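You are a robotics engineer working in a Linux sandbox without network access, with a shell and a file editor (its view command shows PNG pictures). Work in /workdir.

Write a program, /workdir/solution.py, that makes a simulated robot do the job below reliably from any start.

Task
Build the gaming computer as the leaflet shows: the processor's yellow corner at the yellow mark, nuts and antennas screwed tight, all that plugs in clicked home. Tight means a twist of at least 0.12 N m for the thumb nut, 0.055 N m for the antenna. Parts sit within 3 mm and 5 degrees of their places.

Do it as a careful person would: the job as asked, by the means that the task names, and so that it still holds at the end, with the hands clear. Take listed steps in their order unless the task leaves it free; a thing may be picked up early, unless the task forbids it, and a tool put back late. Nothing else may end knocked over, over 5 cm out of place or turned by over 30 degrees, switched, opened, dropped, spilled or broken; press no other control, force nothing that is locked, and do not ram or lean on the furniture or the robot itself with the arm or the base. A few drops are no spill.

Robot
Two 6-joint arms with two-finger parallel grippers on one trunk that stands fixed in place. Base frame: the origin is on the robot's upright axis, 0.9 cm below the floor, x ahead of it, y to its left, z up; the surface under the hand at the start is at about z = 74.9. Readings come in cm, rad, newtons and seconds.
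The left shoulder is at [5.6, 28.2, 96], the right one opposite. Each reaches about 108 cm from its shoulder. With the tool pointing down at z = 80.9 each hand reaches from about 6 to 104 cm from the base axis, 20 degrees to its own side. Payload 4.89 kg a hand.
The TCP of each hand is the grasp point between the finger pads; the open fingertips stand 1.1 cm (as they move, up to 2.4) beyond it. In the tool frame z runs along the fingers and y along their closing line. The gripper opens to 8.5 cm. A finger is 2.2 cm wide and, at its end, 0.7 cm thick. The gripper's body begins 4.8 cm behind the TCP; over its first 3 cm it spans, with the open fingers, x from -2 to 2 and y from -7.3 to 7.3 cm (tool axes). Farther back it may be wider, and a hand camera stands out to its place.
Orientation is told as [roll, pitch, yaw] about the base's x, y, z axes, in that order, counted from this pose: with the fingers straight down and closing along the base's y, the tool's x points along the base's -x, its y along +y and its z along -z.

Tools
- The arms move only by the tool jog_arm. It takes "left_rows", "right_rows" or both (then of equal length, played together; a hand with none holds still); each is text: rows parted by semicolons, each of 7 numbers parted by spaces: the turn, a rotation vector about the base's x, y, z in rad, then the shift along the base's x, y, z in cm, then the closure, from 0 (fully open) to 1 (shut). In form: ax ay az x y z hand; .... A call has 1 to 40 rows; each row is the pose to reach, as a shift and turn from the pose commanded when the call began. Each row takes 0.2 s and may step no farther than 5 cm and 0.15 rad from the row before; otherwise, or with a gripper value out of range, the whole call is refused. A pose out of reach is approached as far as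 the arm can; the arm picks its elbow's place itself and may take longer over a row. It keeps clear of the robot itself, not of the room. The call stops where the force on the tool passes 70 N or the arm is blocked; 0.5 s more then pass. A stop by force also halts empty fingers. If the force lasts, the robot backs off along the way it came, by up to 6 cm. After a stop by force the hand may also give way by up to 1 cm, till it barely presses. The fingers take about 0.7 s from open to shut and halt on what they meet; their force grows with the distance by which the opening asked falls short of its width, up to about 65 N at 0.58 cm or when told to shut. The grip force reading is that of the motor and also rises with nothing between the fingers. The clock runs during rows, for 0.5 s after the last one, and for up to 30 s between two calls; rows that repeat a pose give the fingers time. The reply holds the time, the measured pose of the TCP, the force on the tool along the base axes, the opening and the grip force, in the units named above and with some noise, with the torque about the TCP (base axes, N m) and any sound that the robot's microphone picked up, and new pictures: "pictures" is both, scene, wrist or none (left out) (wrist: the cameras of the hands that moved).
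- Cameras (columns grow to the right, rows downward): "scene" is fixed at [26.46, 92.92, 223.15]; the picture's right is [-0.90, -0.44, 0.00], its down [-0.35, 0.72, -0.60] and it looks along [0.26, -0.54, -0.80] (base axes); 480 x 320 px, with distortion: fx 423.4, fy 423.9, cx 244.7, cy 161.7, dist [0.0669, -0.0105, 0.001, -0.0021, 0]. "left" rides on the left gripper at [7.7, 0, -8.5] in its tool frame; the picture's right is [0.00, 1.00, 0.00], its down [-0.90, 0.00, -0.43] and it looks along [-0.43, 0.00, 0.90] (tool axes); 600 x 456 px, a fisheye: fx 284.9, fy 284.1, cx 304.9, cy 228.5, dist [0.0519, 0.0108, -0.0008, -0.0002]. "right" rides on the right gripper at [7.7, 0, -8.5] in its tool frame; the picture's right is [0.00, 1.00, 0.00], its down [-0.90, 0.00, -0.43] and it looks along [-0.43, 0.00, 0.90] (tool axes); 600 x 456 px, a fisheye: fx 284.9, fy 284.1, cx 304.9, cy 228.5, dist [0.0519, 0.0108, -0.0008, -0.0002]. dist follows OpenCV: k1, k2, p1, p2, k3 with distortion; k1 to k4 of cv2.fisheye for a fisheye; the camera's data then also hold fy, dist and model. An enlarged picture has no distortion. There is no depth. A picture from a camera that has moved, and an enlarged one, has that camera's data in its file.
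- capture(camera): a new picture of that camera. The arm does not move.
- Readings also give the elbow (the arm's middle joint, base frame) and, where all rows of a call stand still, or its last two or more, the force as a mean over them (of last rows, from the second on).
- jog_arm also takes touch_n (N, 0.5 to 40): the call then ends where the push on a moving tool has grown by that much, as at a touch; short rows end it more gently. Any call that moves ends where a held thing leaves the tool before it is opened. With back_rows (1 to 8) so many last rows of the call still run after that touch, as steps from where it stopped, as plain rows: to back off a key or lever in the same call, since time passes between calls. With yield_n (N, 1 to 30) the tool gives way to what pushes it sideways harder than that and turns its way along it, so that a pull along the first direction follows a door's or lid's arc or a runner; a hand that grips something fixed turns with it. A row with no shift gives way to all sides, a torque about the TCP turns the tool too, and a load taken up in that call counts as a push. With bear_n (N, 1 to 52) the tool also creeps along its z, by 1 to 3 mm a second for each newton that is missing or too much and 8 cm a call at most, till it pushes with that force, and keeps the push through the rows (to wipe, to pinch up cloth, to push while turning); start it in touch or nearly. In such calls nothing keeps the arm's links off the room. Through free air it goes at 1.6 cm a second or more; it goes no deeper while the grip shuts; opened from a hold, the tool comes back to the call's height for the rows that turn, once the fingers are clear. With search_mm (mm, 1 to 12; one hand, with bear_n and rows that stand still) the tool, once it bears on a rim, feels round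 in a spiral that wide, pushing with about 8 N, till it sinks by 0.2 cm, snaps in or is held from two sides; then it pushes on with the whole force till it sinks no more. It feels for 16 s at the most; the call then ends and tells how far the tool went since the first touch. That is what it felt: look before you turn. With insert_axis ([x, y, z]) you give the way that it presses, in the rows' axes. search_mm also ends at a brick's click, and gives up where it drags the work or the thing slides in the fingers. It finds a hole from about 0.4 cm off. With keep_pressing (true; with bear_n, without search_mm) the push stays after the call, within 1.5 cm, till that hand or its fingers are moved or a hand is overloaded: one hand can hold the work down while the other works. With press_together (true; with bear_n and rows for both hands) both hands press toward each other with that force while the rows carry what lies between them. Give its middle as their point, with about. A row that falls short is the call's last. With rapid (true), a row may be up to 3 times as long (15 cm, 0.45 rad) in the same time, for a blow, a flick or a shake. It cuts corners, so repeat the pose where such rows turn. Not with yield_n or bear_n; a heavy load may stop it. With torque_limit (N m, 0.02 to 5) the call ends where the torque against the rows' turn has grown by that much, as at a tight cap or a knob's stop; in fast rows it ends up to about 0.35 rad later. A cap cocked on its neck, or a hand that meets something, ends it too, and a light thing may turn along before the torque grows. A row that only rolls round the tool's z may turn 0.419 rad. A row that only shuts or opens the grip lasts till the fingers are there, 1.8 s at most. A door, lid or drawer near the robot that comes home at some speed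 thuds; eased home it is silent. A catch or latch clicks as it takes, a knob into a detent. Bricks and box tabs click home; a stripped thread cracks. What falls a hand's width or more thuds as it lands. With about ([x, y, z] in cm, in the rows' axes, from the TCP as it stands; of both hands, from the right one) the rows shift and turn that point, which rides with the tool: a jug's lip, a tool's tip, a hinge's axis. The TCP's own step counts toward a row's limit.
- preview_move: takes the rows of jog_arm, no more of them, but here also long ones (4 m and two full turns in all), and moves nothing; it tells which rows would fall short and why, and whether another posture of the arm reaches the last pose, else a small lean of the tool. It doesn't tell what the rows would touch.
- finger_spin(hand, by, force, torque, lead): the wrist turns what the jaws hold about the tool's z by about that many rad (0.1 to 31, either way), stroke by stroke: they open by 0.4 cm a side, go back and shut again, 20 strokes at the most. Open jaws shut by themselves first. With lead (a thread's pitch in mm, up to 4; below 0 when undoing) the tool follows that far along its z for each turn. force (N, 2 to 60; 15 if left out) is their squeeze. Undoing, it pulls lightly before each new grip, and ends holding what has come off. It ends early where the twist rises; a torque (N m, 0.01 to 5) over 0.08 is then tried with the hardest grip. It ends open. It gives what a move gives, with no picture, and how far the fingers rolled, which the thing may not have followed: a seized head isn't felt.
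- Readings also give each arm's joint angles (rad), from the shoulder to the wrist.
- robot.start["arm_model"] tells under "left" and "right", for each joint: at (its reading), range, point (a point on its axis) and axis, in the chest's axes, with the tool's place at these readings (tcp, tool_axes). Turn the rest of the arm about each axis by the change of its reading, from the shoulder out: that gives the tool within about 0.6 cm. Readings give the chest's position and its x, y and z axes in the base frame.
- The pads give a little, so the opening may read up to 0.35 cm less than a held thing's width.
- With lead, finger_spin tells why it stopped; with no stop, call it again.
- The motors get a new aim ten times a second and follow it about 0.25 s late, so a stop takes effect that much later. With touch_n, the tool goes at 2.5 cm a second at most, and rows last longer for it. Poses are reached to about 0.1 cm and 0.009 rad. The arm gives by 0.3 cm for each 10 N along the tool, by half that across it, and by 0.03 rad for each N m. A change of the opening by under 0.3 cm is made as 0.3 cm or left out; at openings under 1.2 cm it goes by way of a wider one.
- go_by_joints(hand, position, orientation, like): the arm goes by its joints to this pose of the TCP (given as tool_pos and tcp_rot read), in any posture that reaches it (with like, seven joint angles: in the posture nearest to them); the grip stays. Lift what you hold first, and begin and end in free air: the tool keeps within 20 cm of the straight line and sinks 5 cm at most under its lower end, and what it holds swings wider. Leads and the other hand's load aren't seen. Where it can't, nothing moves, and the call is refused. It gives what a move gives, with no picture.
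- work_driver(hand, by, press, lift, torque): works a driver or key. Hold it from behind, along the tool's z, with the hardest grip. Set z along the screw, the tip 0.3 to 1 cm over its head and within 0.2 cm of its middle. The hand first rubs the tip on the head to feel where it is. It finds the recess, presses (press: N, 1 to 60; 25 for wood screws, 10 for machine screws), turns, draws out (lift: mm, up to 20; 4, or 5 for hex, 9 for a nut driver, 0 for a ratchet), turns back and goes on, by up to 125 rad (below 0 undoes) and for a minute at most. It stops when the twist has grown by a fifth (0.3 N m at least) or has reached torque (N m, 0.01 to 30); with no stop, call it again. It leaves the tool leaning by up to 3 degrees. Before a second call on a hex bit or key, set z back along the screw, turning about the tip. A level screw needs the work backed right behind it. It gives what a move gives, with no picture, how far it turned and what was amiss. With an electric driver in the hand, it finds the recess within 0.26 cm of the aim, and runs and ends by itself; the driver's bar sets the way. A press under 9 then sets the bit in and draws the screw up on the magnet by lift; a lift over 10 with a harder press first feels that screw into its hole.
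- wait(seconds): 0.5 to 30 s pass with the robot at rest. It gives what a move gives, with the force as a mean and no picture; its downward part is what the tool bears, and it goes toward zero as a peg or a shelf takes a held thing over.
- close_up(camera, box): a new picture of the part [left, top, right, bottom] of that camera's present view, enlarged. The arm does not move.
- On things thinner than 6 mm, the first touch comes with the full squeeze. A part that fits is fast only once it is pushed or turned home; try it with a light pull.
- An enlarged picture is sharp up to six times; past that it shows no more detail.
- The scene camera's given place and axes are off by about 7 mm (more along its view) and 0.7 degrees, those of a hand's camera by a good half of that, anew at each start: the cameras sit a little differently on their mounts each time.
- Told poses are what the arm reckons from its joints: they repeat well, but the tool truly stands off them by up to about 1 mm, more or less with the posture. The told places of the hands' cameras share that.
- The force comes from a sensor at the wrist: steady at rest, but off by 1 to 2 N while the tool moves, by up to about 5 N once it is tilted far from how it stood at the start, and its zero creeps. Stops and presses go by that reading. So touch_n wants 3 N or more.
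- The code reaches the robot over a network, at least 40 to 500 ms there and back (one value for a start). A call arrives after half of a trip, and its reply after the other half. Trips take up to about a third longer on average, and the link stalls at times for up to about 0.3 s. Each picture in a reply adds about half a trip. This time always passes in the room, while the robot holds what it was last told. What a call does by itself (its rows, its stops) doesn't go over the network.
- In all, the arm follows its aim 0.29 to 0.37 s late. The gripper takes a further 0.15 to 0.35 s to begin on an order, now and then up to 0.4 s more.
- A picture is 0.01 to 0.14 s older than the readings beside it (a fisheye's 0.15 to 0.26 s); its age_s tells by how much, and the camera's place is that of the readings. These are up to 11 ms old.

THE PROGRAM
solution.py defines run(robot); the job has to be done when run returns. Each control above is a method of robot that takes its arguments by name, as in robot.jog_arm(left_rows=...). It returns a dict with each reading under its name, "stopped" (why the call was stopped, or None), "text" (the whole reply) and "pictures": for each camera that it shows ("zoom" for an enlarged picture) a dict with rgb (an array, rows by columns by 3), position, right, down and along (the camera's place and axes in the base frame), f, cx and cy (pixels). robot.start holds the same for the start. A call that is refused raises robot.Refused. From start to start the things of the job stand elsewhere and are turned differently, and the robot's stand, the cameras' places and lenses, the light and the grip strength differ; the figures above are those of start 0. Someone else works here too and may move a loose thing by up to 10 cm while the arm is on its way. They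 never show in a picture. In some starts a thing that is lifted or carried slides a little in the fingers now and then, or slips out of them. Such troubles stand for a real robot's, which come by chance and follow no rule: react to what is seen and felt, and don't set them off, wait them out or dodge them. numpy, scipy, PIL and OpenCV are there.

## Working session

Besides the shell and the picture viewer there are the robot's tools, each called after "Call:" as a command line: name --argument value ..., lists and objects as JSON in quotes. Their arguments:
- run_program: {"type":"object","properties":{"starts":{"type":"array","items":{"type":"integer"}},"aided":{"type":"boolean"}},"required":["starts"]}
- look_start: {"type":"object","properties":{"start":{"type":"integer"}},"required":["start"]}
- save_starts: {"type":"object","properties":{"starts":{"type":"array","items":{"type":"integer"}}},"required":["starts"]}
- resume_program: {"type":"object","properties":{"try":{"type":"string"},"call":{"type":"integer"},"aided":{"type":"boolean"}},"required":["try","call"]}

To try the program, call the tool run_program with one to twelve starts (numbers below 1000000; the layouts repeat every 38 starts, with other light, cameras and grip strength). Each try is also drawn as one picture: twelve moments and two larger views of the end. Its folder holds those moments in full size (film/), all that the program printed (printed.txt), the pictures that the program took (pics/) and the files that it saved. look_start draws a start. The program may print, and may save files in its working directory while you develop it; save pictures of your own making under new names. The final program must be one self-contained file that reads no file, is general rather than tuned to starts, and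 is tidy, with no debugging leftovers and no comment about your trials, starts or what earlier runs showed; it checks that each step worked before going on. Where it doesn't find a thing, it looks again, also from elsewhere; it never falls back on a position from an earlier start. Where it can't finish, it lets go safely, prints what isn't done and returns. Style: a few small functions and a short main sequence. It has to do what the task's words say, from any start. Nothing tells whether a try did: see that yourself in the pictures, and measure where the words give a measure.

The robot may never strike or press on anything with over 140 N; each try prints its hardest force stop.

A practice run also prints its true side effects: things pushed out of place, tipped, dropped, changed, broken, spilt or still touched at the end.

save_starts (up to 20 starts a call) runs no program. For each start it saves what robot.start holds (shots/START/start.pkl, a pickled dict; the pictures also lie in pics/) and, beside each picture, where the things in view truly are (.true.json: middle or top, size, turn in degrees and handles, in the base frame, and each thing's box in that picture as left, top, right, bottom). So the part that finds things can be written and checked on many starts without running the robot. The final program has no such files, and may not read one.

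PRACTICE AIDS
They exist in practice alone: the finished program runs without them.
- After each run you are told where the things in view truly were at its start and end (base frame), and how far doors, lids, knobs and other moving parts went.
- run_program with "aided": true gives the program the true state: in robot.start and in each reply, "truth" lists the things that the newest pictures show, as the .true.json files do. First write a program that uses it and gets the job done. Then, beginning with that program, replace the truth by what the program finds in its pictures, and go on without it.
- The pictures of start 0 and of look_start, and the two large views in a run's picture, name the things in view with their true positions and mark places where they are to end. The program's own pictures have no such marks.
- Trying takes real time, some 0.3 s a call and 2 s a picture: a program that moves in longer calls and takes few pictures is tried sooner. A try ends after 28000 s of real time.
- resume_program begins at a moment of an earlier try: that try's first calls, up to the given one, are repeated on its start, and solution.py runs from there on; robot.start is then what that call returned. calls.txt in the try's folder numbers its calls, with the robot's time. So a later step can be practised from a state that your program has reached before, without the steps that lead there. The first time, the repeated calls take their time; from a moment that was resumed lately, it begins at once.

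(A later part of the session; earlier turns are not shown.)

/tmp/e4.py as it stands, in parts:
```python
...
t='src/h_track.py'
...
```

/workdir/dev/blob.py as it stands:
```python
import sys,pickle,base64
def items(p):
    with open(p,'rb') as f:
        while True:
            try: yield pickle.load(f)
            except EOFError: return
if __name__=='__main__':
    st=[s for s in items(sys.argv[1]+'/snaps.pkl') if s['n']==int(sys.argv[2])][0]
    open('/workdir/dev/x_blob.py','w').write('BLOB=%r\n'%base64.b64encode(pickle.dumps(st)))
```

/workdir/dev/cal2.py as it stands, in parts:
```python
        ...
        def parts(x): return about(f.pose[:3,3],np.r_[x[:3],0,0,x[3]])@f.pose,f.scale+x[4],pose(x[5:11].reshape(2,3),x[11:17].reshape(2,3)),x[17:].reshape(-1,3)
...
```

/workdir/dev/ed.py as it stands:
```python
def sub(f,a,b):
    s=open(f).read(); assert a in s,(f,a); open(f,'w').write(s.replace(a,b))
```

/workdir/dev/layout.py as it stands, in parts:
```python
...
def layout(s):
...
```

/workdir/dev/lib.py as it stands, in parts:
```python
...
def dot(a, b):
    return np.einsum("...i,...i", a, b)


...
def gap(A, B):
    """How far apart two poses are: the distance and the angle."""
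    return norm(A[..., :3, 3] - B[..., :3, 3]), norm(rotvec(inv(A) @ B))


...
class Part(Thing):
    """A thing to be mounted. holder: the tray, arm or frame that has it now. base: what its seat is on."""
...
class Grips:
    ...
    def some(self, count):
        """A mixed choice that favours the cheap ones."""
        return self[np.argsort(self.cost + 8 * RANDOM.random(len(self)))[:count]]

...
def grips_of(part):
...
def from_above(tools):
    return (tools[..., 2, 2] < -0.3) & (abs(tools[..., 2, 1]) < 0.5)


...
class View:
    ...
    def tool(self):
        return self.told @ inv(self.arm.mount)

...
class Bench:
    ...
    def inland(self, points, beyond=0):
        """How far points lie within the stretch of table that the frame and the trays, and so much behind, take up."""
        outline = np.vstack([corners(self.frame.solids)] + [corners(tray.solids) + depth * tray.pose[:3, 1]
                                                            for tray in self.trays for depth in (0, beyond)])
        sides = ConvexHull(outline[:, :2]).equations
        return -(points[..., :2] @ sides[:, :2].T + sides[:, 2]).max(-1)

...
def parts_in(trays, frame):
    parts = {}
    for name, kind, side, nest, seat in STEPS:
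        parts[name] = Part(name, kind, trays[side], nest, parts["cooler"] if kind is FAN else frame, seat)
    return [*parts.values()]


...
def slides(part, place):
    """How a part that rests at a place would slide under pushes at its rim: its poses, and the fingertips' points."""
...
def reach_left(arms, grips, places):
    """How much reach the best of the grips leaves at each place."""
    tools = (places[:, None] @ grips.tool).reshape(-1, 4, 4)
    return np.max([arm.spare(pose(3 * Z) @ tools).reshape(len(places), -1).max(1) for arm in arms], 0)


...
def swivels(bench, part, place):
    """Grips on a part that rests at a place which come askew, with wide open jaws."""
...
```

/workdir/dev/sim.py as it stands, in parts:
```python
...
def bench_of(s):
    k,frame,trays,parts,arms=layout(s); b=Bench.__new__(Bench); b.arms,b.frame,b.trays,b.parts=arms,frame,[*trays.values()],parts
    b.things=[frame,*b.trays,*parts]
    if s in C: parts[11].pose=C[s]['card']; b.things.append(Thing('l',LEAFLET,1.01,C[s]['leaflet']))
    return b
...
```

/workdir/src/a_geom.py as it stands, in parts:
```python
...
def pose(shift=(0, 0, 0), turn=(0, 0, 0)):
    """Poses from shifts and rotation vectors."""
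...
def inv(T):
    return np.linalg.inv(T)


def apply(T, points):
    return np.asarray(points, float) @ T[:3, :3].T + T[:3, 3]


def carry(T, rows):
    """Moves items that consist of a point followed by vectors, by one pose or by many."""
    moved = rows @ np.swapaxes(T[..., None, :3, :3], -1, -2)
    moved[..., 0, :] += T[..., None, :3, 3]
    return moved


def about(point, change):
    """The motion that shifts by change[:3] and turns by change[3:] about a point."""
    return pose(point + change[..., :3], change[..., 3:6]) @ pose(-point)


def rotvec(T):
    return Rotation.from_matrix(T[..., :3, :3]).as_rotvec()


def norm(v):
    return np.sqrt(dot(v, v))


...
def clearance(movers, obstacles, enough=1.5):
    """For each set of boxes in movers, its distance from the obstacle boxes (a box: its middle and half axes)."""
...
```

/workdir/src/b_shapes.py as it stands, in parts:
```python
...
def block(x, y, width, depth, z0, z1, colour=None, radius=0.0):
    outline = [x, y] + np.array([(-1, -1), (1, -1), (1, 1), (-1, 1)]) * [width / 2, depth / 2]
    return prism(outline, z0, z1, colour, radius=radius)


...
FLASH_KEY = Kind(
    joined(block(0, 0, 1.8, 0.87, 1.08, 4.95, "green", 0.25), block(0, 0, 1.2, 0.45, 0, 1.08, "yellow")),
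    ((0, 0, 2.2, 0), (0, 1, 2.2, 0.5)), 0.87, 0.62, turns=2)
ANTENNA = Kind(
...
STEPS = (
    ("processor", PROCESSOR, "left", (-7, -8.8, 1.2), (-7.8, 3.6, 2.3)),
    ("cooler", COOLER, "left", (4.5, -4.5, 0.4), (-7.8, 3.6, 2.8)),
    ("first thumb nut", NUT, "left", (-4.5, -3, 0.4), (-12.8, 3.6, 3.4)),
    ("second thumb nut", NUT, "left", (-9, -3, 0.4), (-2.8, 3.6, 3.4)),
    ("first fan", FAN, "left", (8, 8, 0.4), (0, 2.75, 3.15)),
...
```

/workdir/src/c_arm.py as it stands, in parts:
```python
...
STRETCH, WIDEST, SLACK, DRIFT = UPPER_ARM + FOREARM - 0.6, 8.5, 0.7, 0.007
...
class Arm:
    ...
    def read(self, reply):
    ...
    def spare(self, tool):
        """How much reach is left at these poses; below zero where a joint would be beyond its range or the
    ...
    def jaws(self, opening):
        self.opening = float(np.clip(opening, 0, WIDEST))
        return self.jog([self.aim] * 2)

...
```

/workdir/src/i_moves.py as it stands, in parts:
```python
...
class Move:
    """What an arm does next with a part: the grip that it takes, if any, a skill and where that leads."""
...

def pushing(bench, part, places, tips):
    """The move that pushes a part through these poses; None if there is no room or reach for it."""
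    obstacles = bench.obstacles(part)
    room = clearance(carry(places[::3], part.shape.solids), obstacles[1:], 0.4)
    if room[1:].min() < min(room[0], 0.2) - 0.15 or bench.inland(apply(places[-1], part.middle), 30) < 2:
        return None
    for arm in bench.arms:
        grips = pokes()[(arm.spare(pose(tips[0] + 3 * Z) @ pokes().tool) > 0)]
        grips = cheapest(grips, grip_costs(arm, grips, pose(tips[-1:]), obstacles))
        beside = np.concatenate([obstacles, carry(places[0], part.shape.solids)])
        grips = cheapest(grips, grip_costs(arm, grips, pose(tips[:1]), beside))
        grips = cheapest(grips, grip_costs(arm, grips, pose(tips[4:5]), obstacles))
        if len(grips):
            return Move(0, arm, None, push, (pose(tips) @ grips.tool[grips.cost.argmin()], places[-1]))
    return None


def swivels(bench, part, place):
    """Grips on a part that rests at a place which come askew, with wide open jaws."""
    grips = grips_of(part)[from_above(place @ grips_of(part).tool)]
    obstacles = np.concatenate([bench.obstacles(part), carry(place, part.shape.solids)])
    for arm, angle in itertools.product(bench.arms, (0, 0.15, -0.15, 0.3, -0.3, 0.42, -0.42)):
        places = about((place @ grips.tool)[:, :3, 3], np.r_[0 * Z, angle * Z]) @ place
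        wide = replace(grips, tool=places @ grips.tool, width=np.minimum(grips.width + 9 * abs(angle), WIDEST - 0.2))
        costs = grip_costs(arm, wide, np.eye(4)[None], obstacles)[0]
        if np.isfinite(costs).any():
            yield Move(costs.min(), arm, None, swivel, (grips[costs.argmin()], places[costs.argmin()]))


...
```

```bash
cd /workdir && cat dev/sim.py dev/layout.py dev/x_dbg.py dev/x_sub.py dev/x_cfg.py dev/build.py dev/ed.py dev/brief.py dev/seg.py
```

```text
# planner dry run on true layouts
from layout import *
import time
C=pickle.load(open('dev/cards.pk','rb'))
def bench_of(s):
    k,frame,trays,parts,arms=layout(s); b=Bench.__new__(Bench); b.arms,b.frame,b.trays,b.parts=arms,frame,[*trays.values()],parts
    b.things=[frame,*b.trays,*parts]
    if s in C: parts[11].pose=C[s]['card']; b.things.append(Thing('l',LEAFLET,1.01,C[s]['leaflet']))
    return b
def dry(b,p):
    out=''
    for _ in range(12):
        try: m=next_move(b,p)
        except Trouble: return out+'**FAIL'
        a=m.arm; out+=a.side[0].upper()
        for x in b.arms: x.grip=None
        if m.skill is mount: return out+'%d%s'%(round(np.degrees(np.arccos(min(1,-m.grip.tool[2,2])))),'r'*bool(not p.kind.torque and m.goal[0][0,0]<.9))
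        if m.skill is set_down: p.pose,p.holder=m.goal[0],None; out+='d%.0f'%m.cost
        if m.skill is push: out+='p%.0f/%.0f'%(np.degrees(rotvec(m.goal[1]@inv(p.pose))[2]),norm(m.goal[0][-1,:3,3]-m.goal[0][1,:3,3])); p.pose,p.holder=m.goal[1],None
        if m.skill is swivel: out+='s%.0f'%np.degrees(rotvec(m.goal[1]@inv(p.pose))[2]); p.holder=a; a.grip,p.pose=m.goal
        if m.skill is hand_over: p.holder=b.other(a); p.holder.grip,p.pose=m.goal; out+='h%.0f'%m.cost
    return out+'**LOOP'
if __name__=='__main__':
  only=os.environ.get('ONLY')
  for s in map(int,sys.argv[1:]):
    b=bench_of(s); out=[]
    for i,p in enumerate(b.parts):
        if not only or i==int(only):
            t0=time.time(); o=dry(b,p); p.pose=p.home
            if p.kind.torque:
                try: a,g,sw=widest_sweep(b,p); o+='/%s%d:%d'%(a.side[0],round(np.degrees(np.arccos(min(1,-g.tool[2,2])))),round(np.degrees(sw)))
                except Trouble: o+='**NOTURN'
            if time.time()-t0>8: o+='(%.0fs)'%(time.time()-t0)
            out.append(p.name.split()[-1][:2]+':'+o)
        p.pose,p.holder=p.home,b.frame
    print(s,*out,flush=True)
import sys,os,pickle,types
sys.path.insert(0,'/workdir/dev'); os.chdir('/workdir')
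from lib import *
from tab2 import things
np.set_printoptions(precision=2,suppress=True,linewidth=200)
def truth(s):
    T=things(s); g=lambda n:[x for x in T if x['name']==n]
    f=g('computer frame')[0]; k=f['size'][0]/33; z=f['foot_top_z'][0]
    P=lambda x:pose([*x['centre'][:2],z],np.radians(x['yaw'])*Z)
    return k,P(f),P(g('cooler')[0])@pose([-4.5*k,4.5*k,0]),P(g('sound card')[0])@pose([-6.5*k,6.2*k,0]),g('graphics card')[0]
def layout(s):
    k,F,L,R,gc=truth(s); z=F[2,3]
    frame=Thing('frame',FRAME,k,F); trays=dict(left=Thing('l',LEFT_TRAY,k,L),right=Thing('r',RIGHT_TRAY,k,R))
    parts=[Part(n,kd,trays[t],a,b) for n,kd,t,a,b in STEPS]
    g=parts[11]; t=np.radians(gc['tilt'])
    if t>1: t=np.pi/2
    g.pose=pose([*gc['centre'][:2],z+1.15*k if t>1 else gc['centre'][2]],np.radians(gc['yaw'])*Z)@pose(turn=t*X)@pose(-g.middle)
    r=types.SimpleNamespace(start=pickle.load(open(f'shots/{s}/start.pkl','rb')))
    return k,frame,trays,parts,[Arm(r,x) for x in('left','right')]
if __name__=='__main__':
  import time
  for s in map(int,sys.argv[1:]):
    k,frame,trays,parts,arms=layout(s); out=[]; t0=time.time()
    for p in parts:
        obs=np.concatenate([box(40,200,-99,99,0,frame.pose[2,3])[None]]+[t.solids for t in [frame,*trays.values(),*parts] if t is not p])
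        G=grips_of(p); M=G[G.mounts]; seat=frame.pose@p.seat
        a=[grip_costs(A,M,p.pose@p.turns,obs,3) for A in arms]; b=[grip_costs(A,M,pose(.25*Z)@seat@p.turns,obs,3) for A in arms]
        c=np.array([x.min(0)+y.min(0) for x,y in zip(a,b)]); i,j=np.unravel_index(c.argmin(),c.shape)
        if np.isfinite(c.min()): 
            t='%s%d'%('LR'[i],round(np.degrees(np.arccos(-M.tool[j,2,2]))))
            if p.kind.torque: t+='/%.0f'%max(A.spare(pose(seat[:3,3]+Z*(5.5 if p.kind is NUT else 8.5))@DOWN) for A in arms)
        else:
            t='**'+('s' if min(grip_costs(A,G,p.pose@p.turns,obs,3).min() for A in arms)==np.inf else '')+('d' if np.min(b)==np.inf else '')
        out.append(p.name.split()[-1][:3]+':'+t); p.pose=seat
    print(s,' '.join(out),flush=True)
import pickle,re,time,types,traceback
np.set_printoptions(precision=2,suppress=True,linewidth=220)
CAP=2900; N=[0]; TRUTH=[]; CASES=[]
def log(*a):
    s=re.sub(r'\s+',' ',' '.join(map(str,a))).replace('[ ','[').replace(' ]',']')
    with open('log.txt','a') as f: print(re.sub(r'(?<![\d.])0\.(?=\d)','.',s),file=f)
def true_off(thing,place):
    c=apply(place,thing.middle); L=[t for t in TRUTH if thing.name.split()[-1] in t['name'] and 'centre' in t]
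    if not L: return ''
    t=min(L,key=lambda t:norm(c-t['centre'])); return 'TRUE %s tilt %s'%((t['centre']-c).round(2),t.get('tilt'))
def overlay(bench,views,thing,place,tag):
  for i,v in enumerate(views):
    im=np.ascontiguousarray(v.rgb[...,::-1]); P=inv(v.pose)@place; blockers=np.concatenate([o.solids for o in bench.things if o is not thing])
    try:
        px,tn,*_=edge_rows(v,thing.shape,np.concatenate([blockers,v.blockers]),P,[P])
        for p,t in zip(px,tn): cv2.line(im,tuple(np.rint((p-2*t)*16).astype(int).tolist()),tuple(np.rint((p+2*t)*16).astype(int).tolist()),(255,0,255),1,8,4)
    except Exception as e: pass
    cv2.imwrite('%s%04d%s_%s.jpg'%(tag,N[0],'abc'[i]*(len(views)>1),thing.name.split()[-1]),im)
def wrap(f):
    old=globals()[f.__name__[1:]]; globals()[f.__name__[1:]]=functools.wraps(old)(lambda *a,**k:f(old,*a,**k))
SC=[]
@wrap
def _placed(old,*a,**k):
    r=old(*a,**k); SC.append('%.2f'%r[1]); return r
@wrap
def _judged(old,*a,**k):
    r=old(*a,**k); SC[-1]+='/%.2f'%r[0]; return r
def record(bench,views,thing,sigma,axes,**k):
    with open('cases.pkl','ab') as f: pickle.dump(dict(n=N[0],views=[(v.n,v.pose,v.focal,v.middle,v.blockers.astype('f4')) for v in views],name=thing.name,poses=[t.pose for t in bench.things],k=bench.frame.scale,sigma=sigma,axes=axes,truth=[t for t in TRUTH if thing.name.split()[-1] in t['name']],**k),f)
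def moved(thing,A,B): return apply(B,thing.middle)-apply(A,thing.middle),np.degrees(rotvec(B@inv(A))).round(1),true_off(thing,B)
@wrap
def _watch(old,bench,views,thing,sigma,*a,**k):
    T=thing.pose; SC.clear(); record(bench,views,thing,sigma,None,kind='watch')
    try: old(bench,views,thing,sigma,*a,**k)
    finally:
        log('watch',thing.name,*SC,*moved(thing,T,thing.pose))
        if thing.lost or thing is not bench.frame: overlay(bench,views[-1:],thing,thing.pose,'w')
@wrap
def _in_grip(old,bench,arm,view,guess,doubt):
    SC.clear(); record(bench,[view],arm.load,doubt*np.array([1,.1,1,.05,.25,.05]),arm.pads,kind='grip',guess=guess); r=old(bench,arm,view,guess,doubt)
    log('in_grip',*SC,*moved(arm.load,guess,r[1])); overlay(bench,[view],arm.load,r[1],'w'); return r
SV=[]
@wrap
def _side_view(old,bench,arm):
    SV[:]=[old(bench,arm)]; record(bench,SV,arm.load,None,arm.pads,kind='side'); return SV[0]
@wrap
def _seen_from_aside(old,bench,arm):
    SC.clear(); SV.clear(); p=arm.load; P=p.pose
    try: P=old(bench,arm); return P
    finally: log('aside',*SC,*moved(p,p.pose,P)); overlay(bench,SV,p,P,'a')
@wrap
def _spot(old,bench,views,part,middle,radius):
    record(bench,views,part,None,None,kind='spot',middle=middle); return old(bench,views,part,middle,radius)
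@wrap
def _sharpen(old,bench,views,part,guess):
    SC.clear(); record(bench,views,part,None,None,kind='sharpen',guess=guess); r=old(bench,views,part,guess); log('sharpen',*SC,apply(r[1],part.middle),'up',r[1][2,:3],true_off(part,r[1])); overlay(bench,views,part,r[1],'s'); return r
@wrap
def _adjust(old,b,*a):
    SC.clear(); old(b,*a); log('adjust',*SC,'k %.4f'%b.frame.scale,true_off(b.frame,b.frame.pose))
@wrap
def _next_move(old,b,p):
    m=old(b,p); log('plan',m.arm.side,m.skill.__name__,'%.1f'%m.cost,'' if m.grip is None else 'z %s w %.2f'%(m.grip.tool[:3,2],m.grip.width)); return m
@wrap
def _stroke(old,arm,part,grip,tools,squeeze):
    r=old(arm,part,grip,tools,squeeze); log('stroke %.3f'%r,'sq %.2f'%squeeze,len(tools)); return r
_seated=Part.seated.fget
def seated(p): log('offset',np.array(p.offset),p.fast); return _seated(p)
Part.seated=property(seated)
_jog=Arm.jog
def jog(a,tools,**k):
    r=_jog(a,tools,**k); e=(a.tool-tools[-1])[:3,3]
    with open('miss.txt','a') as f: print(N[0],a.side,int(bool(k)),int(bool(r)),*e.round(3),*rotvec(a.tool@inv(tools[-1])).round(4),file=f)
    if norm(e)>.13 and not r and 'bear_n' not in k: log('miss',e)
    return r
Arm.jog=jog
@wrap
def _advance(old,b,p):
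    if not any(a.load for a in b.arms): snap(b)
    try: old(b,p)
    except (Trouble,b.robot.Refused) as e: log('TROUBLE',N[0],p.name,e); raise
@wrap
def _install(old,b,p):
    if not p.fast: log('=====',p.name,N[0]); old(b,p)
_look=Bench.look
def look(b,*a,**k):
    v=_look(b,*a,**k); v.n=N[0]; return v
Bench.look=look
_press=Arm.press
def press(a,*x,**k):
    _press(a,*x,**k)
    if a.load: log('height',np.array(a.load.offset))
Arm.press=press
class Spy:
    def __init__(s,r): s.r=r; s.start=r.start; s.Refused=r.Refused
    def __getattr__(s,n):
        def f(**k):
            r=getattr(s.r,n)(**k); N[0]+=1
            if r.get('clock',0)>CAP: raise RuntimeError('clock cap')
            if 'truth' in r: TRUTH[:]=r['truth'] if isinstance(r['truth'],list) else r['truth']['things']
            if n not in('close_up','preview_move'):
                sd=k.get('hand') or ('left' if 'left_rows' in k else 'right')
                ex={a[-11:]:b for a,b in r.items() if not re.match('left|right|chest|clock|text|pictures|truth|stopped',a)}
                st=(r['stopped'] or '').replace('the force on the tool changed by as much as was asked','touch').split('; the commanded')[0].replace('stopped in ','')
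                log(N[0],'%.0fs'%r['clock'],sd[0],k.get(sd+'_rows','').count(';')+1,*['%s=%s'%x for x in k.items() if 'rows' not in x[0] and x[0] not in('hand','insert_axis')],np.array(r[sd+'_tool_pos']),'F',np.array(r[sd+'_force']),'Mz',r[sd+'_wrist_torque'][2],'w',r[sd+'_gripper_width'],r[sd+'_finger_force'],st[:250],ex or '',*[l for l in r['text'].split('\n') if not re.match('left|right|chest|clock|stopped|heard|the (left|right) tool went',l)])
            return r
        return f
def snap(b):
    sp=b.robot; st=dict(start={k:v for k,v in sp.start.items() if k not in('truth','text','arm_model')},n=N[0],k=b.frame.scale,lens=[a.lens for a in b.arms],op=[a.opening for a in b.arms],aim=[a.aim for a in b.arms],poses=[t.pose for t in b.things],lk=b.things[1].scale,
       parts=[(p.fast,p.lost,p.strayed,b.things.index(p.holder) if p.holder in b.things else None) for p in b.parts])
    st['start']['pictures']={k:{a:(c.shape if a=='rgb' else c) for a,c in v.items()} for k,v in st['start']['pictures'].items()}
    with open('snaps.pkl','ab') as f: pickle.dump(st,f)
    log('snap',N[0])
B=[]
@wrap
def _look_around(old,b):
    B.append(b)
    if 'STATE' not in globals(): return old(b)
    st=STATE; k=st['k']; P=st['poses']
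    b.things=[Thing('frame',FRAME,k,P[0]),Thing('leaflet',LEAFLET,st['lk'],P[1]),Thing('left tray',LEFT_TRAY,k,P[2]),Thing('right tray',RIGHT_TRAY,k,P[3])]; b.frame=b.things[0]; b.trays=b.things[2:]
    b.parts=parts_in(dict(left=b.things[2],right=b.things[3]),b.frame); b.things+=b.parts
    for p,T,(d,l,sy,h) in zip(b.parts,P[4:],st['parts']): p.pose,p.fast,p.lost,p.strayed,p.holder=T,d,l,sy,None if h is None else b.things[h]
    for a,l,o,m in zip(b.arms,st['lens'],st['op'],st['aim']): a.lens,a.opening,a.aim,a.tool,a.width=l,o,m,m,o
@wrap
def _run(old,robot):
    sp=Spy(robot)
    if 'BLOB' in globals():
        import base64; st=globals()['STATE']=pickle.loads(base64.b64decode(BLOB)); sp.start=st['start']; N[0]=st['n']
        for v in sp.start['pictures'].values(): v['rgb']=np.zeros(v['rgb'],np.uint8)
    try: old(sp)
    except Exception: log('CRASH',traceback.format_exc()); print(traceback.format_exc()[-700:])
DR=np.random.default_rng(0); DROP=set(); SUB=set()
@wrap
def _look_around(old,b):
    global DR
    DR=np.random.default_rng(int(abs(sum(b.robot.start['left_tool_pos']))*100)); old(b)
    SUB.update(ALWAYS); 
    for group in DROPS: DROP.add(str(DR.choice(group)))
    SUB.update(DROP)
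    if any('nut' in n or 'fan' in n for n in SUB): SUB.update(['cooler'])
    if 'cooler' in SUB: SUB.add('processor')
@wrap
def _install(old,b,p):
    if p.name not in SUB: return
    FINDS[0]=0
    try: old(b,p)
    except Trouble as e: log('TROUBLE',N[0],'GAVE UP'); clear_hands(b)
FINDS=[0]
@wrap
def _best_find(old,*a):
    FINDS[0]+=1
    if FINDS[0]>9: raise Trouble('too many looks',cost=100)
    return old(*a)
_travel=Bench.travel
def travel(b,arm,goal):
    if arm.load and arm.load.name in DROP:
        DROP.remove(arm.load.name); tools=b.route(arm,goal); i=DR.integers(len(tools)); log('DROP at',i,len(tools))
        arm.jog(tools[:i+1]); arm.opening=arm.width+1; arm.jog([*tools,goal,goal,goal,goal][i:i+5])
    _travel(b,arm,goal)
Bench.travel=travel
ALWAYS=['heat sink','first memory stick','second memory stick','graphics card','flash key']
DROPS=[['processor','cooler','first thumb nut','first fan']]
CAP=1900
import sys,glob
extra=sys.argv[1:]
src=''.join(open(f).read() for f in sorted(glob.glob('/workdir/src/*.py')))
open('/workdir/dev/lib.py','w').write(src)
open('/workdir/solution.py','w').write(src.rstrip()+'\n'+''.join('\n\n'+open(f).read() for f in extra))
def sub(f,a,b):
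    s=open(f).read(); assert a in s,(f,a); open(f,'w').write(s.replace(a,b))
import sys,re
# one line per part: plans, presses, offsets, troubles
for run in sys.argv[1:]:
    print('##',run); out=''; t=''
    for l in open(run+'/log.txt'):
        l=l.strip()
        if l.startswith('====='): print(out); w=l.split(); out=w[-2][:5]+' '+w[-1]+':'
        elif l.startswith('plan'): w=l.split(); z=re.search(r'z \[(.*?)\]',l); out+=' %s-%s'%(w[1][0].upper(),w[2][:5])+(z.group(1).split()[2] if z else '')
        elif l.startswith('aside'): w=l.split(); out+=' A('+w[1][-3:]+' '+w[2][-3:]+')'
        elif l.startswith('sharpen'): out+=' S%d'%(100*max(float(x) for x in re.findall(r'/(-?[\d.]+)',l)))
        elif l.startswith('height'): out+=' h'+l.split()[2]
        elif l.startswith('offset'): out+=' o'+l[7:l.index(']')+1]
        elif l.startswith('stroke'): out+=' %d'%(100*float(l.split()[1]))
        elif re.match('TROUBLE|CRASH|CRACK',l): out+=' **'+(re.sub(r'(the )?(first |second )?(thumb nut|memory stick|graphics card|fan|antenna|heat sink|processor|cooler) ','',l)[8:44] if l[0]=='T' else l[-300:])+';'
        elif re.match(r'\d+ \d+s',l):
            t=l.split()[1]; m=re.search(r'bear_n=(\d+)',l)
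            if m: out+=' p'+m.group(1)+'s'*('search' in l)
            m=re.search(r"heard': '(\w+)",l)
            if m: out+=' '+m.group(1).upper()
    print(out,t)
import sys,re
run,a,b=sys.argv[1],int(sys.argv[2]),int(sys.argv[3]); n=0
for l in open('runs/'+run+'/log.txt'):
    m=re.match(r'(\d+) \d+s',l)
    if m: n=int(m.group(1))
    if a<=n<=b: print(re.sub(r' Mz \S+| tilt 0| \d+s(?= [lr] )','',l.rstrip())[:230])
```

```bash
cd /workdir && cat src/h_survey.py; ls; ls dev; ls -d runs/* tries/* 2>/dev/null | tail -14
```

```text
# ------------------------------------------------------------------------------------------------------ survey

FACING = np.arange(-0.75, 0.76, 0.15) - np.pi / 2


def upright(xs, ys, zs, yaws):
    """Upright poses on a grid of places and turns."""
    rows = np.array(np.meshgrid(xs, ys, zs, yaws)).reshape(4, -1).T
    return pose(rows[:, :3], rows[:, 3:] * Z)


def placed(views, shape, guess, sigma, blockers=NOTHING, axes=None):
    """The pose near a guess at which a shape fits the pictures, and the share of its edges that they show.

    sigma: how far it may have shifted along and turned about the axes, by default the base's at its middle."""
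    axes = pose(apply(guess, corners(shape.solids).mean(0))) if axes is None else axes
    cameras, local = inv(np.array([view.pose for view in views])), inv(axes) @ guess
    x, share = fit([(view, shape, np.concatenate([view.blockers, blockers])) for view in views],
                   lambda x: cameras @ axes @ pose(x[:3], x[3:]) @ local, np.array(sigma))
    return axes @ pose(x[:3], x[3:]) @ local, share


def found(name, views, shape, guesses, jitter):
    """The thing at the best of some coarse guesses."""
    poses, scores = search(views, shape, guesses, jitter)
    if scores[0] < 0.9:
        raise Trouble(f"the {name} is not to be seen")
    scale = norm(poses[0, :3, 0])
    return Thing(name, shape, scale, poses[0] @ scaling(1 / scale))


def spread_out(bench, arm, target, distances):
    """Viewpoints at these distances that differ as much as they can."""
    chosen = [arm.aim]
    for distance in distances:
        for stretch in (1, 1.3, 1.7):
            tools = bench.viewpoints(arm, target, distance * stretch, 0.6 * stretch)
            if len(tools) > 5:
                break
        else:
            raise Trouble("the camera finds no place to look from")
        apart = [np.minimum(gap(tools, T)[1], 1.3) + gap(tools @ arm.mount, T @ arm.mount)[0] / 25 for T in chosen]
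        chosen.append(tools[np.min(apart, 0).argmax()])
    return sorted(chosen[1:], key=lambda tool: arm.posture(tool)[5])


def adjust(bench, frame_views, pad_views, sigma):
    """Finds where the cameras truly sit, and the frame's pose and size, from pictures of it and of the pads."""
    frame, pads = bench.frame, open_pads()
    marks, pad_marks = corners(FRAME.solids)[::7], corners(pads.solids)

    def rays(view, shape, guess, points):
        place, share = placed([view], shape, guess, sigma, axes=view.pose if shape is pads else None)
        return unit(apply(inv(view.pose) @ place, points)), 500 * (share > 0.22)

    seen = [rays(view, frame.shape, frame.pose, marks * frame.scale) for view in frame_views]
    seen += [rays(view, pads, view.tool, pad_marks) for view in pad_views]
    spreads = np.r_[2, 2, 2, 0.1, 0.05, [0.3] * 6, [0.007] * 6, [0.05] * 3 * len(frame_views)]

    def unpack(x):
        lenses = dict(zip(bench.arms, pose(x[5:11].reshape(2, 3), x[11:17].reshape(2, 3))))
        return pose(x[:3]) @ frame.pose @ pose(turn=x[3] * Z), frame.scale + x[4], lenses, x[17:].reshape(-1, 3)

    def misses(x):
        place, scale, lenses, arm_errors = unpack(x * spreads)
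        points = [apply(place, marks * scale) + error for error in arm_errors]
        points += [apply(view.tool, pad_marks) for view in pad_views]
        return np.hstack([x] + [np.ravel(unit(apply(inv(view.told @ lenses[view.arm]), where)) - ray) * weight
                                for view, where, (ray, weight) in zip(frame_views + pad_views, points, seen)])

    place, scale, lenses, _ = unpack(least_squares(misses, 0 * spreads, loss="soft_l1", f_scale=1.5).x * spreads)
    bench.frame = bench.things[0] = Thing("frame", FRAME, scale, place)
    for arm in bench.arms:
        arm.lens = lenses[arm]


def calibrate(bench):
    frame_views, pad_views = [], []
    for arm in bench.arms[::-1]:
        bench.park(bench.other(arm))
        for tool in spread_out(bench, arm, bench.frame.centre, (22, 22, 40, 30)):
            bench.travel(arm, tool)
            frame_views.append(bench.look(arm, corners(bench.frame.solids)))
        pad_views.append(bench.look(arm, corners(arm.body[:4])))
        pad_views[-1].blockers = arm.body[:0]
    for sigma in ([0.4, 0.4, 0.5, 0.01, 0.01, 0.01], [0.1, 0.1, 0.1, 0.004, 0.004, 0.004]):
        adjust(bench, frame_views, pad_views, sigma)


def overview(bench, shift):
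    """A picture from high above each half of the table."""
    for arm in bench.arms:
        bench.travel(arm, pose(shift + [74, 3 + 25 * arm.sign, 121], -0.2 * Y) @ DOWN)
    return [bench.look(arm, [(x, arm.tool[1, 3] + y, 75) for x, y in ((60, 0), (85, -38), (85, 38), (190, 0))])
            for arm in bench.arms]


def find_tray(bench, view, shape):
    frame, side = bench.frame, view.arm.side
    filled = joined(shape, *(kind.shape.moved(pose(nest)) for _, kind, where, nest, _ in STEPS
                             if where == side and kind is not GRAPHICS_CARD)).moved(scaling(frame.scale))
    _, y, z = frame.pose[:3, 3]
    guesses = upright(np.arange(62, 102, 2.5), y + view.arm.sign * np.arange(15, 48, 2.5), z, FACING)
    rough = found(side + " tray", [view], filled, guesses, [1, 1, 0, 0, 0, 0.06, 0])
    return Thing(rough.name, shape, frame.scale, placed([view], filled, rough.pose, [0.2, 0.2, 0, 0, 0, 0.01])[0])


def parts_in(trays, frame):
    parts = {}
    for name, kind, side, nest, seat in STEPS:
        parts[name] = Part(name, kind, trays[side], nest, parts["cooler"] if kind is FAN else frame, seat)
    return [*parts.values()]


def survey(bench, views):
    """Finds the frame, the leaflet and the trays with their parts, and where the cameras truly sit."""
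    guesses = upright(np.arange(62, 102, 3), np.arange(-33, 40, 3), 74.5, np.arange(0, 2 * np.pi, 0.2))
    bench.frame = found("frame", views, FRAME, guesses, [1.2, 1.2, 0.6, 0, 0, 0.08, 0.03])
    _, y, z = bench.frame.pose[:3, 3]
    guesses = upright(np.arange(88, 130, 3), y + np.arange(-36, 37, 3), z, FACING)
    bench.things = [bench.frame, found("leaflet", views, LEAFLET, guesses, [1.5, 1.5, 0, 0, 0, 0.06, 0.02]),
                    Thing("room for the trays", hull(55, 115, -75, 75, 0, 11), 1, pose(z * Z))]
    calibrate(bench)
    trays = {view.arm.side: find_tray(bench, view, shape) for view, shape in zip(views, (LEFT_TRAY, RIGHT_TRAY))}
    bench.trays, bench.parts = [*trays.values()], parts_in(trays, bench.frame)
    bench.things[2:] = bench.trays + bench.parts


def look_around(bench):
    for shift in (0 * X, 8 * Z - 8 * X, 10 * Y - 4 * X, -10 * Y - 4 * X):
        try:
            return survey(bench, overview(bench, shift))
        except Trouble as trouble:
            print(f"Looking again: {trouble}")
    raise Trouble("the things of the job were not found")


dev
pics
runs
shots
solution.py
src
start0
M0.pk
a1.py
a2.py
ba.py
ba2.py
blob.py
brief.py
build.py
cal.py
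cal2.py
cal3.py
card.py
card2.py
cards.pk
cases.py
col.py
comp.py
d1.py
d2.py
d3.py
dims.py
ds.py
ed.py
ev.py
ev.sh
ev2.py
ev3.py
ev4.py
fitlib.py
fr.png
frame1.pk
frameT.pk
he0.pk
he006.pk
he007.pk
layout.py
leaf.png
lib.py
lib0.py
loc.py
lt.png
m.png
m1.py
m2.py
m3.py
m4.py
m5.py
m6.py
mA.png
mB.png
mC.png
mont.py
ov.py
pads.py
pads2.py
poses0.pk
pushes.py
rt.png
seg.py
sim.py
slots.pk
stitch.py
t.py
tab.py
tab2.py
top.py
vt.py
x_cal.py
x_cfg.py
x_crack.py
x_dbg.py
x_drag.py
x_mech.py
x_sub.py
x_survey.py
runs/020_start7
runs/020_start9
runs/021_start1
runs/021_start10
runs/021_start11
runs/021_start12
runs/021_start15
runs/021_start16
runs/021_start19
runs/021_start20
runs/021_start3
runs/021_start4
runs/021_start7
runs/021_start8
```

```bash
cd /workdir && cat > dev/t.py <<'EOF'
from ed import sub
f='src/i_moves.py'
sub(f,'''def pushing(bench, part, places, tips):
    """The move that pushes a part through these poses; None if there is no room or reach for it."""
    obstacles = bench.obstacles(part)
    room = clearance(carry(places[::3], part.shape.solids), obstacles[1:], 0.4)
    if room[1:].min() < min(room[0], 0.2) - 0.15 or bench.inland(apply(places[-1], part.middle), 30) < 2:
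        return None
    for arm in bench.arms:
''','''def slides_freely(bench, part, places):
    room = clearance(carry(places[::3], part.shape.solids), bench.obstacles(part)[1:], 0.4)
    return room[1:].min() > min(room[0], 0.2) - 0.15 and bench.inland(apply(places[-1], part.middle), 30) > 2


def pushing(bench, part, places, tips):
    """The move that pushes a part through these poses; None if there is no room or reach for it."""
    obstacles = bench.obstacles(part)
    for arm in bench.arms if slides_freely(bench, part, places) else ():
''')
sub(f,"return Move(0, arm, None, push, (pose(tips)","return Move(0, arm, None, shove, (0, pose(tips)")
sub(f,'''    """Grips on a part that rests at a place which come askew, with wide open jaws."""''','''    """Pinching a part that rests at a place askew, with jaws that come wide open, and turning it toward the arm."""''')
sub(f,"(0, 0.15, -0.15, 0.3, -0.3, 0.42, -0.42)","(0.05, -0.05, 0.18, -0.18, 0.3, -0.3, 0.42, -0.42)")
sub(f,'''            yield Move(costs.min(), arm, None, swivel, (grips[costs.argmin()], places[costs.argmin()]))
''','''            grip, turn = wide[costs.argmin()], angle + 0.25 * np.sign(angle)
            motion = about(grip.tool[:3, 3], np.linspace(0, np.r_[0.2 * Z, turn * Z], 7))
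            if arm.spare(motion @ grip.tool).min() > 0 and slides_freely(bench, part, motion @ place):
                opening = min(grip.width + SLACK, WIDEST)
                yield Move(costs.min(), arm, None, shove, (opening, motion @ grip.tool, motion[-1] @ place))
''')
f='src/b_shapes.py'
sub(f,'1.08, 4.95, "green", 0.25), block(0, 0, 1.2, 0.45, 0, 1.08, "yellow")),\n    ((0, 0, 2.2, 0), (0, 1, 2.2, 0.5)), 0.87, 0.62','1.12, 5.1, "green", 0.25), block(0, 0, 1.2, 0.45, 0, 1.12, "yellow")),\n    ((0, 0, 2.2, 0), (0, 1, 2.2, 0.5)), 0.87, 0.53')
sub('dev/layout.py',"parts=[Part(n,kd,trays[t],a,b) for n,kd,t,a,b in STEPS]","parts=parts_in(trays,frame)")
s=open('dev/sim.py').read().split('\n')
s=[l for l in s if 'is swivel' not in l]
s=[l if 'is push' not in l else "        if m.skill is shove: out+='%s%.0f/%.0f'%('ps'[m.goal[0]>0],np.degrees(rotvec(m.goal[2]@inv(p.pose))[2]),norm(m.goal[1][-1,:3,3]-m.goal[1][1,:3,3])); p.pose,p.holder=pose((p.pose-m.goal[2])[2,3]*Z)@m.goal[2],None" for l in s]
open('dev/sim.py','w').write('\n'.join(s).replace("'ps'[m.goal[0]>0]","'ps'[int(m.goal[0]>0)]"))
EOF
python dev/t.py && python dev/build.py && (ONLY=11 timeout 560 python dev/sim.py 4 6 7 > /tmp/a.txt 2>&1 & ONLY=11 timeout 560 python dev/sim.py 10 15 17 19 22 > /tmp/b.txt 2>&1; wait; cat /tmp/a.txt /tmp/b.txt)
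```

```text
4 ca:Rs-38/0Rh7L8(8s)
6 ca:**FAIL(35s)
7 ca:Rp13/5Ls38/0Lh12Rh13Lh9Rh4L15(12s)
10 ca:Rp-12/5Rs-32/0Rh7L15(13s)
15 ca:Rp-24/6Rs-32/0Rh7L8(10s)
17 ca:Rp-11/3Rp-8/3Rs-38/0Rh8L0(17s)
19 ca:Rp-20/6Rs-32/0Rh6L0(10s)
22 ca:Rp10/3Rs38/0Rh6L0(8s)
```

```bash
cd /workdir && cat dev/top.py dev/cases.py; cat dev/pushes.py
```

```text
from sim import *
def top(b,f,extra=()):
    im=np.full((520,700,3),255,np.uint8)
    px=lambda p:np.c_[350-5*p[:,1],520-5*(p[:,0]-40)].astype(np.int32)
    for t in b.things:
        for s in t.solids: cv2.polylines(im,[cv2.convexHull(px(corners(s[None])))],True,(0,0,255) if 'graph' in t.name else (90,90,90))
    for s in extra: cv2.polylines(im,[cv2.convexHull(px(corners(s[None])))],True,(255,0,0))
    for a in b.arms: cv2.circle(im,tuple(px(a.base[None])[0].tolist()),5*106,(0,180,0))
    cv2.imwrite(f,im)
if __name__=='__main__':
    from mont import mont
    for s in sys.argv[1:]: b=bench_of(int(s)); top(b,'/tmp/top%s.png'%s); print(s,b.parts[11].centre,b.parts[11].pose[:3,:3].round(2).tolist())
    mont(['/tmp/top%s.png'%s for s in sys.argv[1:]],len(sys.argv)-1,600)
import sys,os,glob,json,pickle,types
sys.path.insert(0,'/workdir/dev')
from lib import *
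from blob import items
np.set_printoptions(precision=3,suppress=True,linewidth=200)
ARM=types.SimpleNamespace(lens=np.eye(4))
@functools.lru_cache(None)
def files(run):
    ns=[int(l.split()[0]) for l in open(run+'/calls.txt') if 'close_up' in l]; fs=sorted(glob.glob(run+'/pics/*zoom.png'),key=lambda f:int(f.split('/')[-1].split('_')[0]))
    return dict(zip(ns[::-1],fs[::-1])) if 'resum' in run else dict(zip(ns,fs))
def view_of(run,v):
    n,P,f,m,bl=v; fs=[files(run)[n]]
    V=View(dict(rgb=np.ascontiguousarray(cv2.imread(fs[0])[...,::-1]),f=f,cx=m[0],cy=m[1],right=P[:3,0],down=P[:3,1],along=P[:3,2],position=P[:3,3]),ARM,bl.astype(float)); V.n=n; return V
def bench_at(c):
    b=Bench.__new__(Bench); k=c['k']; P=c['poses']; b.arms=[]
    b.things=[Thing('frame',FRAME,k,P[0]),Thing('leaflet',LEAFLET,1,P[1]),Thing('left tray',LEFT_TRAY,k,P[2]),Thing('right tray',RIGHT_TRAY,k,P[3])]; b.frame=b.things[0]; b.trays=b.things[2:]
    b.parts=parts_in(dict(left=b.things[2],right=b.things[3]),b.frame); b.things+=b.parts
    for p,T in zip(b.parts,P[4:]):
        p.pose=T
        if p.offset[0]<.5 and p.offset[1]<.7: p.holder=b.frame; p.fast=True
    return b
def cases(run,name=''):
    return [c for c in items(run+'/cases.pkl') if name in c['name']]

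@functools.lru_cache(None)
def lens_of(run): return next(items(run+'/snaps.pkl'))['lens']
@functools.lru_cache(None)
def sides(run):
    S={}
    for l in open(run+'/log.txt'):
        w=l.split()
        if w[0].isdigit() and w[1].endswith('s'): S[int(w[0])]=w[2]
    return S
def view_at(run,n):
    j=json.load(open(files(run)[n][:-3]+'json')); S=sides(run); sd=S[max(k for k in S if k<n)]
    return view_of(run,(n,camera_pose(j)@lens_of(run)[sd=='r'],j['f'],(j['cx'],j['cy']),carry(camera_pose(j)@inv(from_axes(Y,[-.9,0,-.43],[-.43,0,.9],[7.7,0,-8.5])),gripper(8.5))))

def snap_bench(run,n):
    st=[s for s in items(run+'/snaps.pkl') if s['n']<=n][-1]; b=bench_at(st)
    for v in st['start']['pictures'].values(): v['rgb']=np.zeros(v['rgb'],np.uint8)
    b.robot=types.SimpleNamespace(start=st['start']); b.arms=[Arm(b.robot,'left'),Arm(b.robot,'right')]
    for p,(d,l,sy,h) in zip(b.parts,st['parts']): p.fast,p.lost,p.strayed,p.holder=d,l,sy,None if h is None else b.things[h]
    for a,l,o,m in zip(b.arms,st['lens'],st['op'],st['aim']): a.lens,a.opening,a.aim,a.tool,a.width=l,o,m,m,o
    return b
from cases import *
import re
np.set_printoptions(precision=1)
for run in sys.argv[1:]:
    L=open(run+'/log.txt').read().split('\n'); S=list(items(run+'/snaps.pkl')); sn=0
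    for i,l in enumerate(L):
        if l.startswith('====='): name=l
        if l.startswith('snap'): sn=int(l.split()[1])
        if re.match(r'plan \w+ push',l) and 'graphics' in name:
            k=[j for j,s in enumerate(S) if s['n']==sn][-1]
            if k+2>=len(S): continue
            A,B,C=[S[k+j]['poses'][4+11] for j in range(3)]; b=snap_bench(run,sn); p=b.parts[11]; a=b.arms[1]
            J=[x for x in L[i:i+14] if 'touch_n' in x]; P=[np.array(re.search(r'\[(.*?)\]',x).group(1).split(),float) for x in J]
            T=camera_pose(json.load(open(files(run)[min(n for n in files(run) if n>sn)][:-3]+'json')))@inv(a.mount); c=apply(A,p.middle)
            tip=P[0]+T[:3,2]*fingertip(0); loc=lambda v:(A[:3,:3].T@v)[[0,2]]
            print(run[5:],'from',loc(tip-c),'by',loc(P[-1]-P[0]),'z',loc(T[:3,2]),'y',loc(T[:3,1]),*['%s %s %.0f'%(w,loc(apply(M,p.middle)-c),np.degrees(rotvec(M@inv(A))[2])) for w,M in(('| pred',B),('| real',C))])
```

```bash
cd /workdir && python dev/brief.py runs/020* runs/021* | grep -E '^(sink|fan)' | grep -E '\*\*|h\.[1-9].* h\.[1-9].* h\.[1-9]' | cut -c1-260 | head -24
```

```text
sink 123: L-mount-1. p8 h.12 p8 h.12 p25 h.11 p25s SNAP h.03 p1 h.03 o[.03 .03 .01]
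fan 76: L-mount-1. **^^^^^^ File "solution.py", line 2015, in travel arm.jog(tools[:i]); arm.opening=arm.width+1; arm.jog([*tools[i:],goal,goal]) ~~~~~~~^^^^^^^^^^^ File "solution.py", line 1927, in jog r=_jog(a,tools,**k); e=(a.tool-tools[-1])[:3,3] ~~~~~^^^^
fan 70: L-mount-.97 **80 it slipped out of the fingers; S68 S72 S54 S56 S59 S77 o[20.45 -.14 2.95] L-hand_.99 **116 the jaws did not get it; S74 S50 S63 S65 S95 S78 o[18.59 -3.28 2.77] L-hand_.92 **150 the jaws did not get it; S65 S77 o[18.61 -3.33 2.76] L-han
sink 299: L-mount-1. **303 is not where it was; S89 S103 o[42.63 -1.6 1.51] L-mount-1. p8 h.02 p22 SNAP h-.07 p1 h-.07
sink 306: L-mount-1. **310 is not where it was; S113 S124 o[42.67 -1.8 1.23] L-mount-1. p8 SNAP h-.09 p1 h-.09
sink 322: L-mount-1. **333 it has slid in the fingers; L-mount-1. p8 h.08 p22 h.06 p37 SNAP h-.31 p1 h-.3
fan 274: L-mount-1. **278 is not where it was; S111 S110 o[23.23 -5.41 .15] L-mount-1. p8 h.2 p8 h.03 p22 h.01 p37 h-.01 p1 h.03 o[.15 .08 0.] p20 p36 p52 SNAP p1
fan 324: L-mount-1. p8 h.19 p22 h.16 p37 h-.12 p1 h-.1 o[.07 .13 .02] p20 p36 p52 p1 o[.31 .04 .06] **361 it does not sit right; S72 S71 o[.23 .19 .07] p20 p36 p52 p1 o[.26 .09 .06] L-mount-1. p8 h.29 p8 h.12 p22 h-.03 p37 h-.07 p1 h.01 o[.15 .05 0.] p20 p36 p
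fan 261: L-mount-1. A(.67 .48) p8 h.23 p8 h.24 p22 h.21 p22 h.18 p37 h.07 p52 h.02 p1 h.08 o[.15 .14 .03] p20 p36 p52 p1 o[.29 .02 .07] **304 it does not sit right; S63 S26 S44 S60 S46 S59 S63 S54 S72 S66 S34 S55 S65 S38 S59 S2 S55 S57 S28 S56 S75 S47 S87 S75 
fan 264: L-mount-.97 **268 is not where it was; S120 S109 o[25.16 -5.29 .77] L-mount-.99 p8 h.04 p22 h.02 p37 SNAP h-.07 p1 h-.07
```

```bash
cd /workdir && cd dev && python top.py 6 4 && cd .. && ls -la dev/m.png
```

```text
6 [106.81  -7.68  75.4 ] [[0.23, 0.24, -0.94], [-0.97, 0.06, -0.22], [0.01, 0.97, 0.25]]
4 [107.78 -30.65  74.64] [[0.18, 0.0, 0.98], [0.98, 0.0, -0.18], [-0.0, 1.0, -0.0]]
-rw-r--r-- 1 agent agent 90733 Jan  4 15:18 dev/m.png
```

View /workdir/dev/m.png

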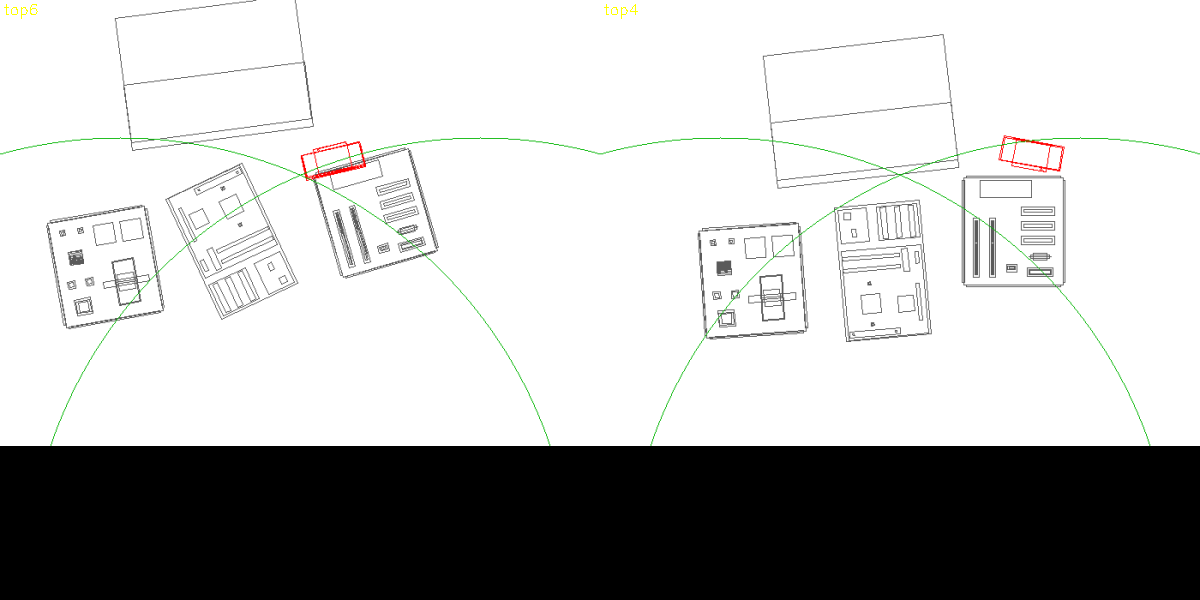

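```bash
cd /workdir && cat > dev/t.py <<'EOF'
from sim import *
import lib
b=bench_of(6); p=b.parts[11]
for q in b.parts[:11]: q.pose,q.holder=q.home,b.frame
grips = grips_of(p)[from_above(p.pose @ grips_of(p).tool)]
steep = grips[(p.pose @ grips.tool)[:, 2, 2] > -0.75].some(150)
beam=[(p.pose,'')]
for it in range(8):
    tries=[(pl,tp,f) for place,f in beam for pl,tp in slides(p,place)]
    gains,beam=reach_left(b.arms,steep,np.array([t[0][-1] for t in tries])),[]
    for i in np.argsort(-gains):
        places,tips,f=tries[i]
        if len(beam)<10 and all(np.dot(gap(places[-1],o),(1,7))>1.5 for o,_ in beam):
            m=pushing(b,p,places,tips)
            if m: beam.append((places[-1],f+m.arm.side[0])); 
            if m and len(beam)<4: print(it,beam[-1][1],'%.1f'%gains[i],apply(places[-1],p.middle),'%.0f'%np.degrees(rotvec(places[-1]@inv(p.pose))[2]),any(swivels(b,p,places[-1])))
EOF
python dev/t.py
```

```text
0 l -6.6 [106.77  -8.68  75.4 ] 4 False
0 r -7.4 [107.82 -11.03  75.4 ] 7 False
0 r -7.5 [107.66  -7.15  75.4 ] 3 False
1 rl -5.5 [107.78  -9.35  75.4 ] 12 False
1 lr -6.2 [106.79  -9.68  75.4 ] 7 False
1 rl -6.5 [107.67  -8.15  75.4 ] 7 False
2 rlr -5.4 [107.94 -10.34  75.4 ] 14 False
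2 lrr -6.0 [106.85 -10.68  75.4 ] 9 False
2 rlr -6.0 [108.52  -8.67  75.4 ] 12 False
3 rlrr -4.8 [109.   -10.82  75.4 ] 21 False
3 rlrr -5.3 [108.13 -11.32  75.4 ] 17 False
3 rlrr -5.3 [108.69  -9.66  75.4 ] 16 False
4 rlrrr -4.5 [109.33 -11.76  75.4 ] 26 False
4 rlrrr -4.9 [108.94 -10.63  75.4 ] 21 False
4 rlrrr -5.3 [108.36 -12.29  75.4 ] 19 False
5 rlrrrr -4.4 [109.73 -12.68  75.4 ] 30 False
5 rlrrrr -4.5 [110.3  -13.74  75.4 ] 35 False
5 rlrrrr -4.6 [109.26 -11.58  75.4 ] 25 False
6 rlrrrrr -4.4 [109.64 -12.5   75.4 ] 29 False
6 rlrrrrr -4.5 [110.2  -13.56  75.4 ] 34 False
6 rlrrrrr -4.8 [110.84 -14.58  75.4 ] 39 False
7 rlrrrrrr -4.5 [110.1  -13.39  75.4 ] 33 False
7 rlrrrrrr -4.7 [110.73 -14.41  75.4 ] 38 False
7 rlrrrrrr -4.8 [109.44 -15.08  75.4 ] 31 False
```

```bash
cd /workdir && cat > dev/t.py <<'EOF'
from sim import *
import lib
b=bench_of(6); p=b.parts[11]
for q in b.parts[:11]: q.pose,q.holder=q.home,b.frame
grips = grips_of(p)[from_above(p.pose @ grips_of(p).tool)]
steep = grips[(p.pose @ grips.tool)[:, 2, 2] > -0.75].some(150)
print(len(steep),(p.pose@steep.tool)[:,2,2].max())
beam=[(p.pose,'')]; seen=[p.pose]
for it in range(14):
    tries=[(pl,tp,f) for place,f in beam for pl,tp in slides(p,place)]
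    gains,beam=reach_left(b.arms,steep,np.array([t[0][-1] for t in tries])),[]
    for i in np.argsort(-gains):
        places,tips,f=tries[i]
        if len(beam)<10 and np.dot((1,7),gap(np.array(seen),places[-1])).min()>1.5:
            m=pushing(b,p,places,tips)
            if m: beam.append((places[-1],f+m.arm.side[0])); seen.append(places[-1]); ok=any(swivels(b,p,places[-1]))
            if m and (len(beam)<2 or ok): print(it,beam[-1][1],'%.1f'%gains[i],apply(places[-1],p.middle),'%.0f'%np.degrees(rotvec(places[-1]@inv(p.pose))[2]),ok)
EOF
time python dev/t.py
```

```text
150 -0.36492410999322517
0 r -7.4 [107.82 -11.03  75.4 ] 7 False
1 rr -7.6 [108.67 -13.06  75.4 ] 12 False
2 rrr -8.1 [109.68 -15.01  75.4 ] 17 False
3 rrrr -8.8 [110.85 -16.87  75.4 ] 21 FalseTraceback (most recent call last):
  File "/workdir/dev/t.py", line 11, in <module>
    gains,beam=reach_left(b.arms,steep,np.array([t[0][-1] for t in tries])),[]
               ~~~~~~~~~~^^^^^^^^^^^^^^^^^^^^^^^^^^^^^^^^^^^^^^^^^^^^^^^^^^
  File "/workdir/dev/lib.py", line 1511, in reach_left
    tools = (places[:, None] @ grips.tool).reshape(-1, 4, 4)
             ~~~~~~~~~~~~~~~~^~~~~~~~~~~~
ValueError: matmul: Input operand 1 has a mismatch in its core dimension 0, with gufunc signature (n?,k),(k,m?)->(n?,m?) (size 4 is different from 1)

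real	0m16.335s
user	0m16.202s
sys	0m0.825s
```

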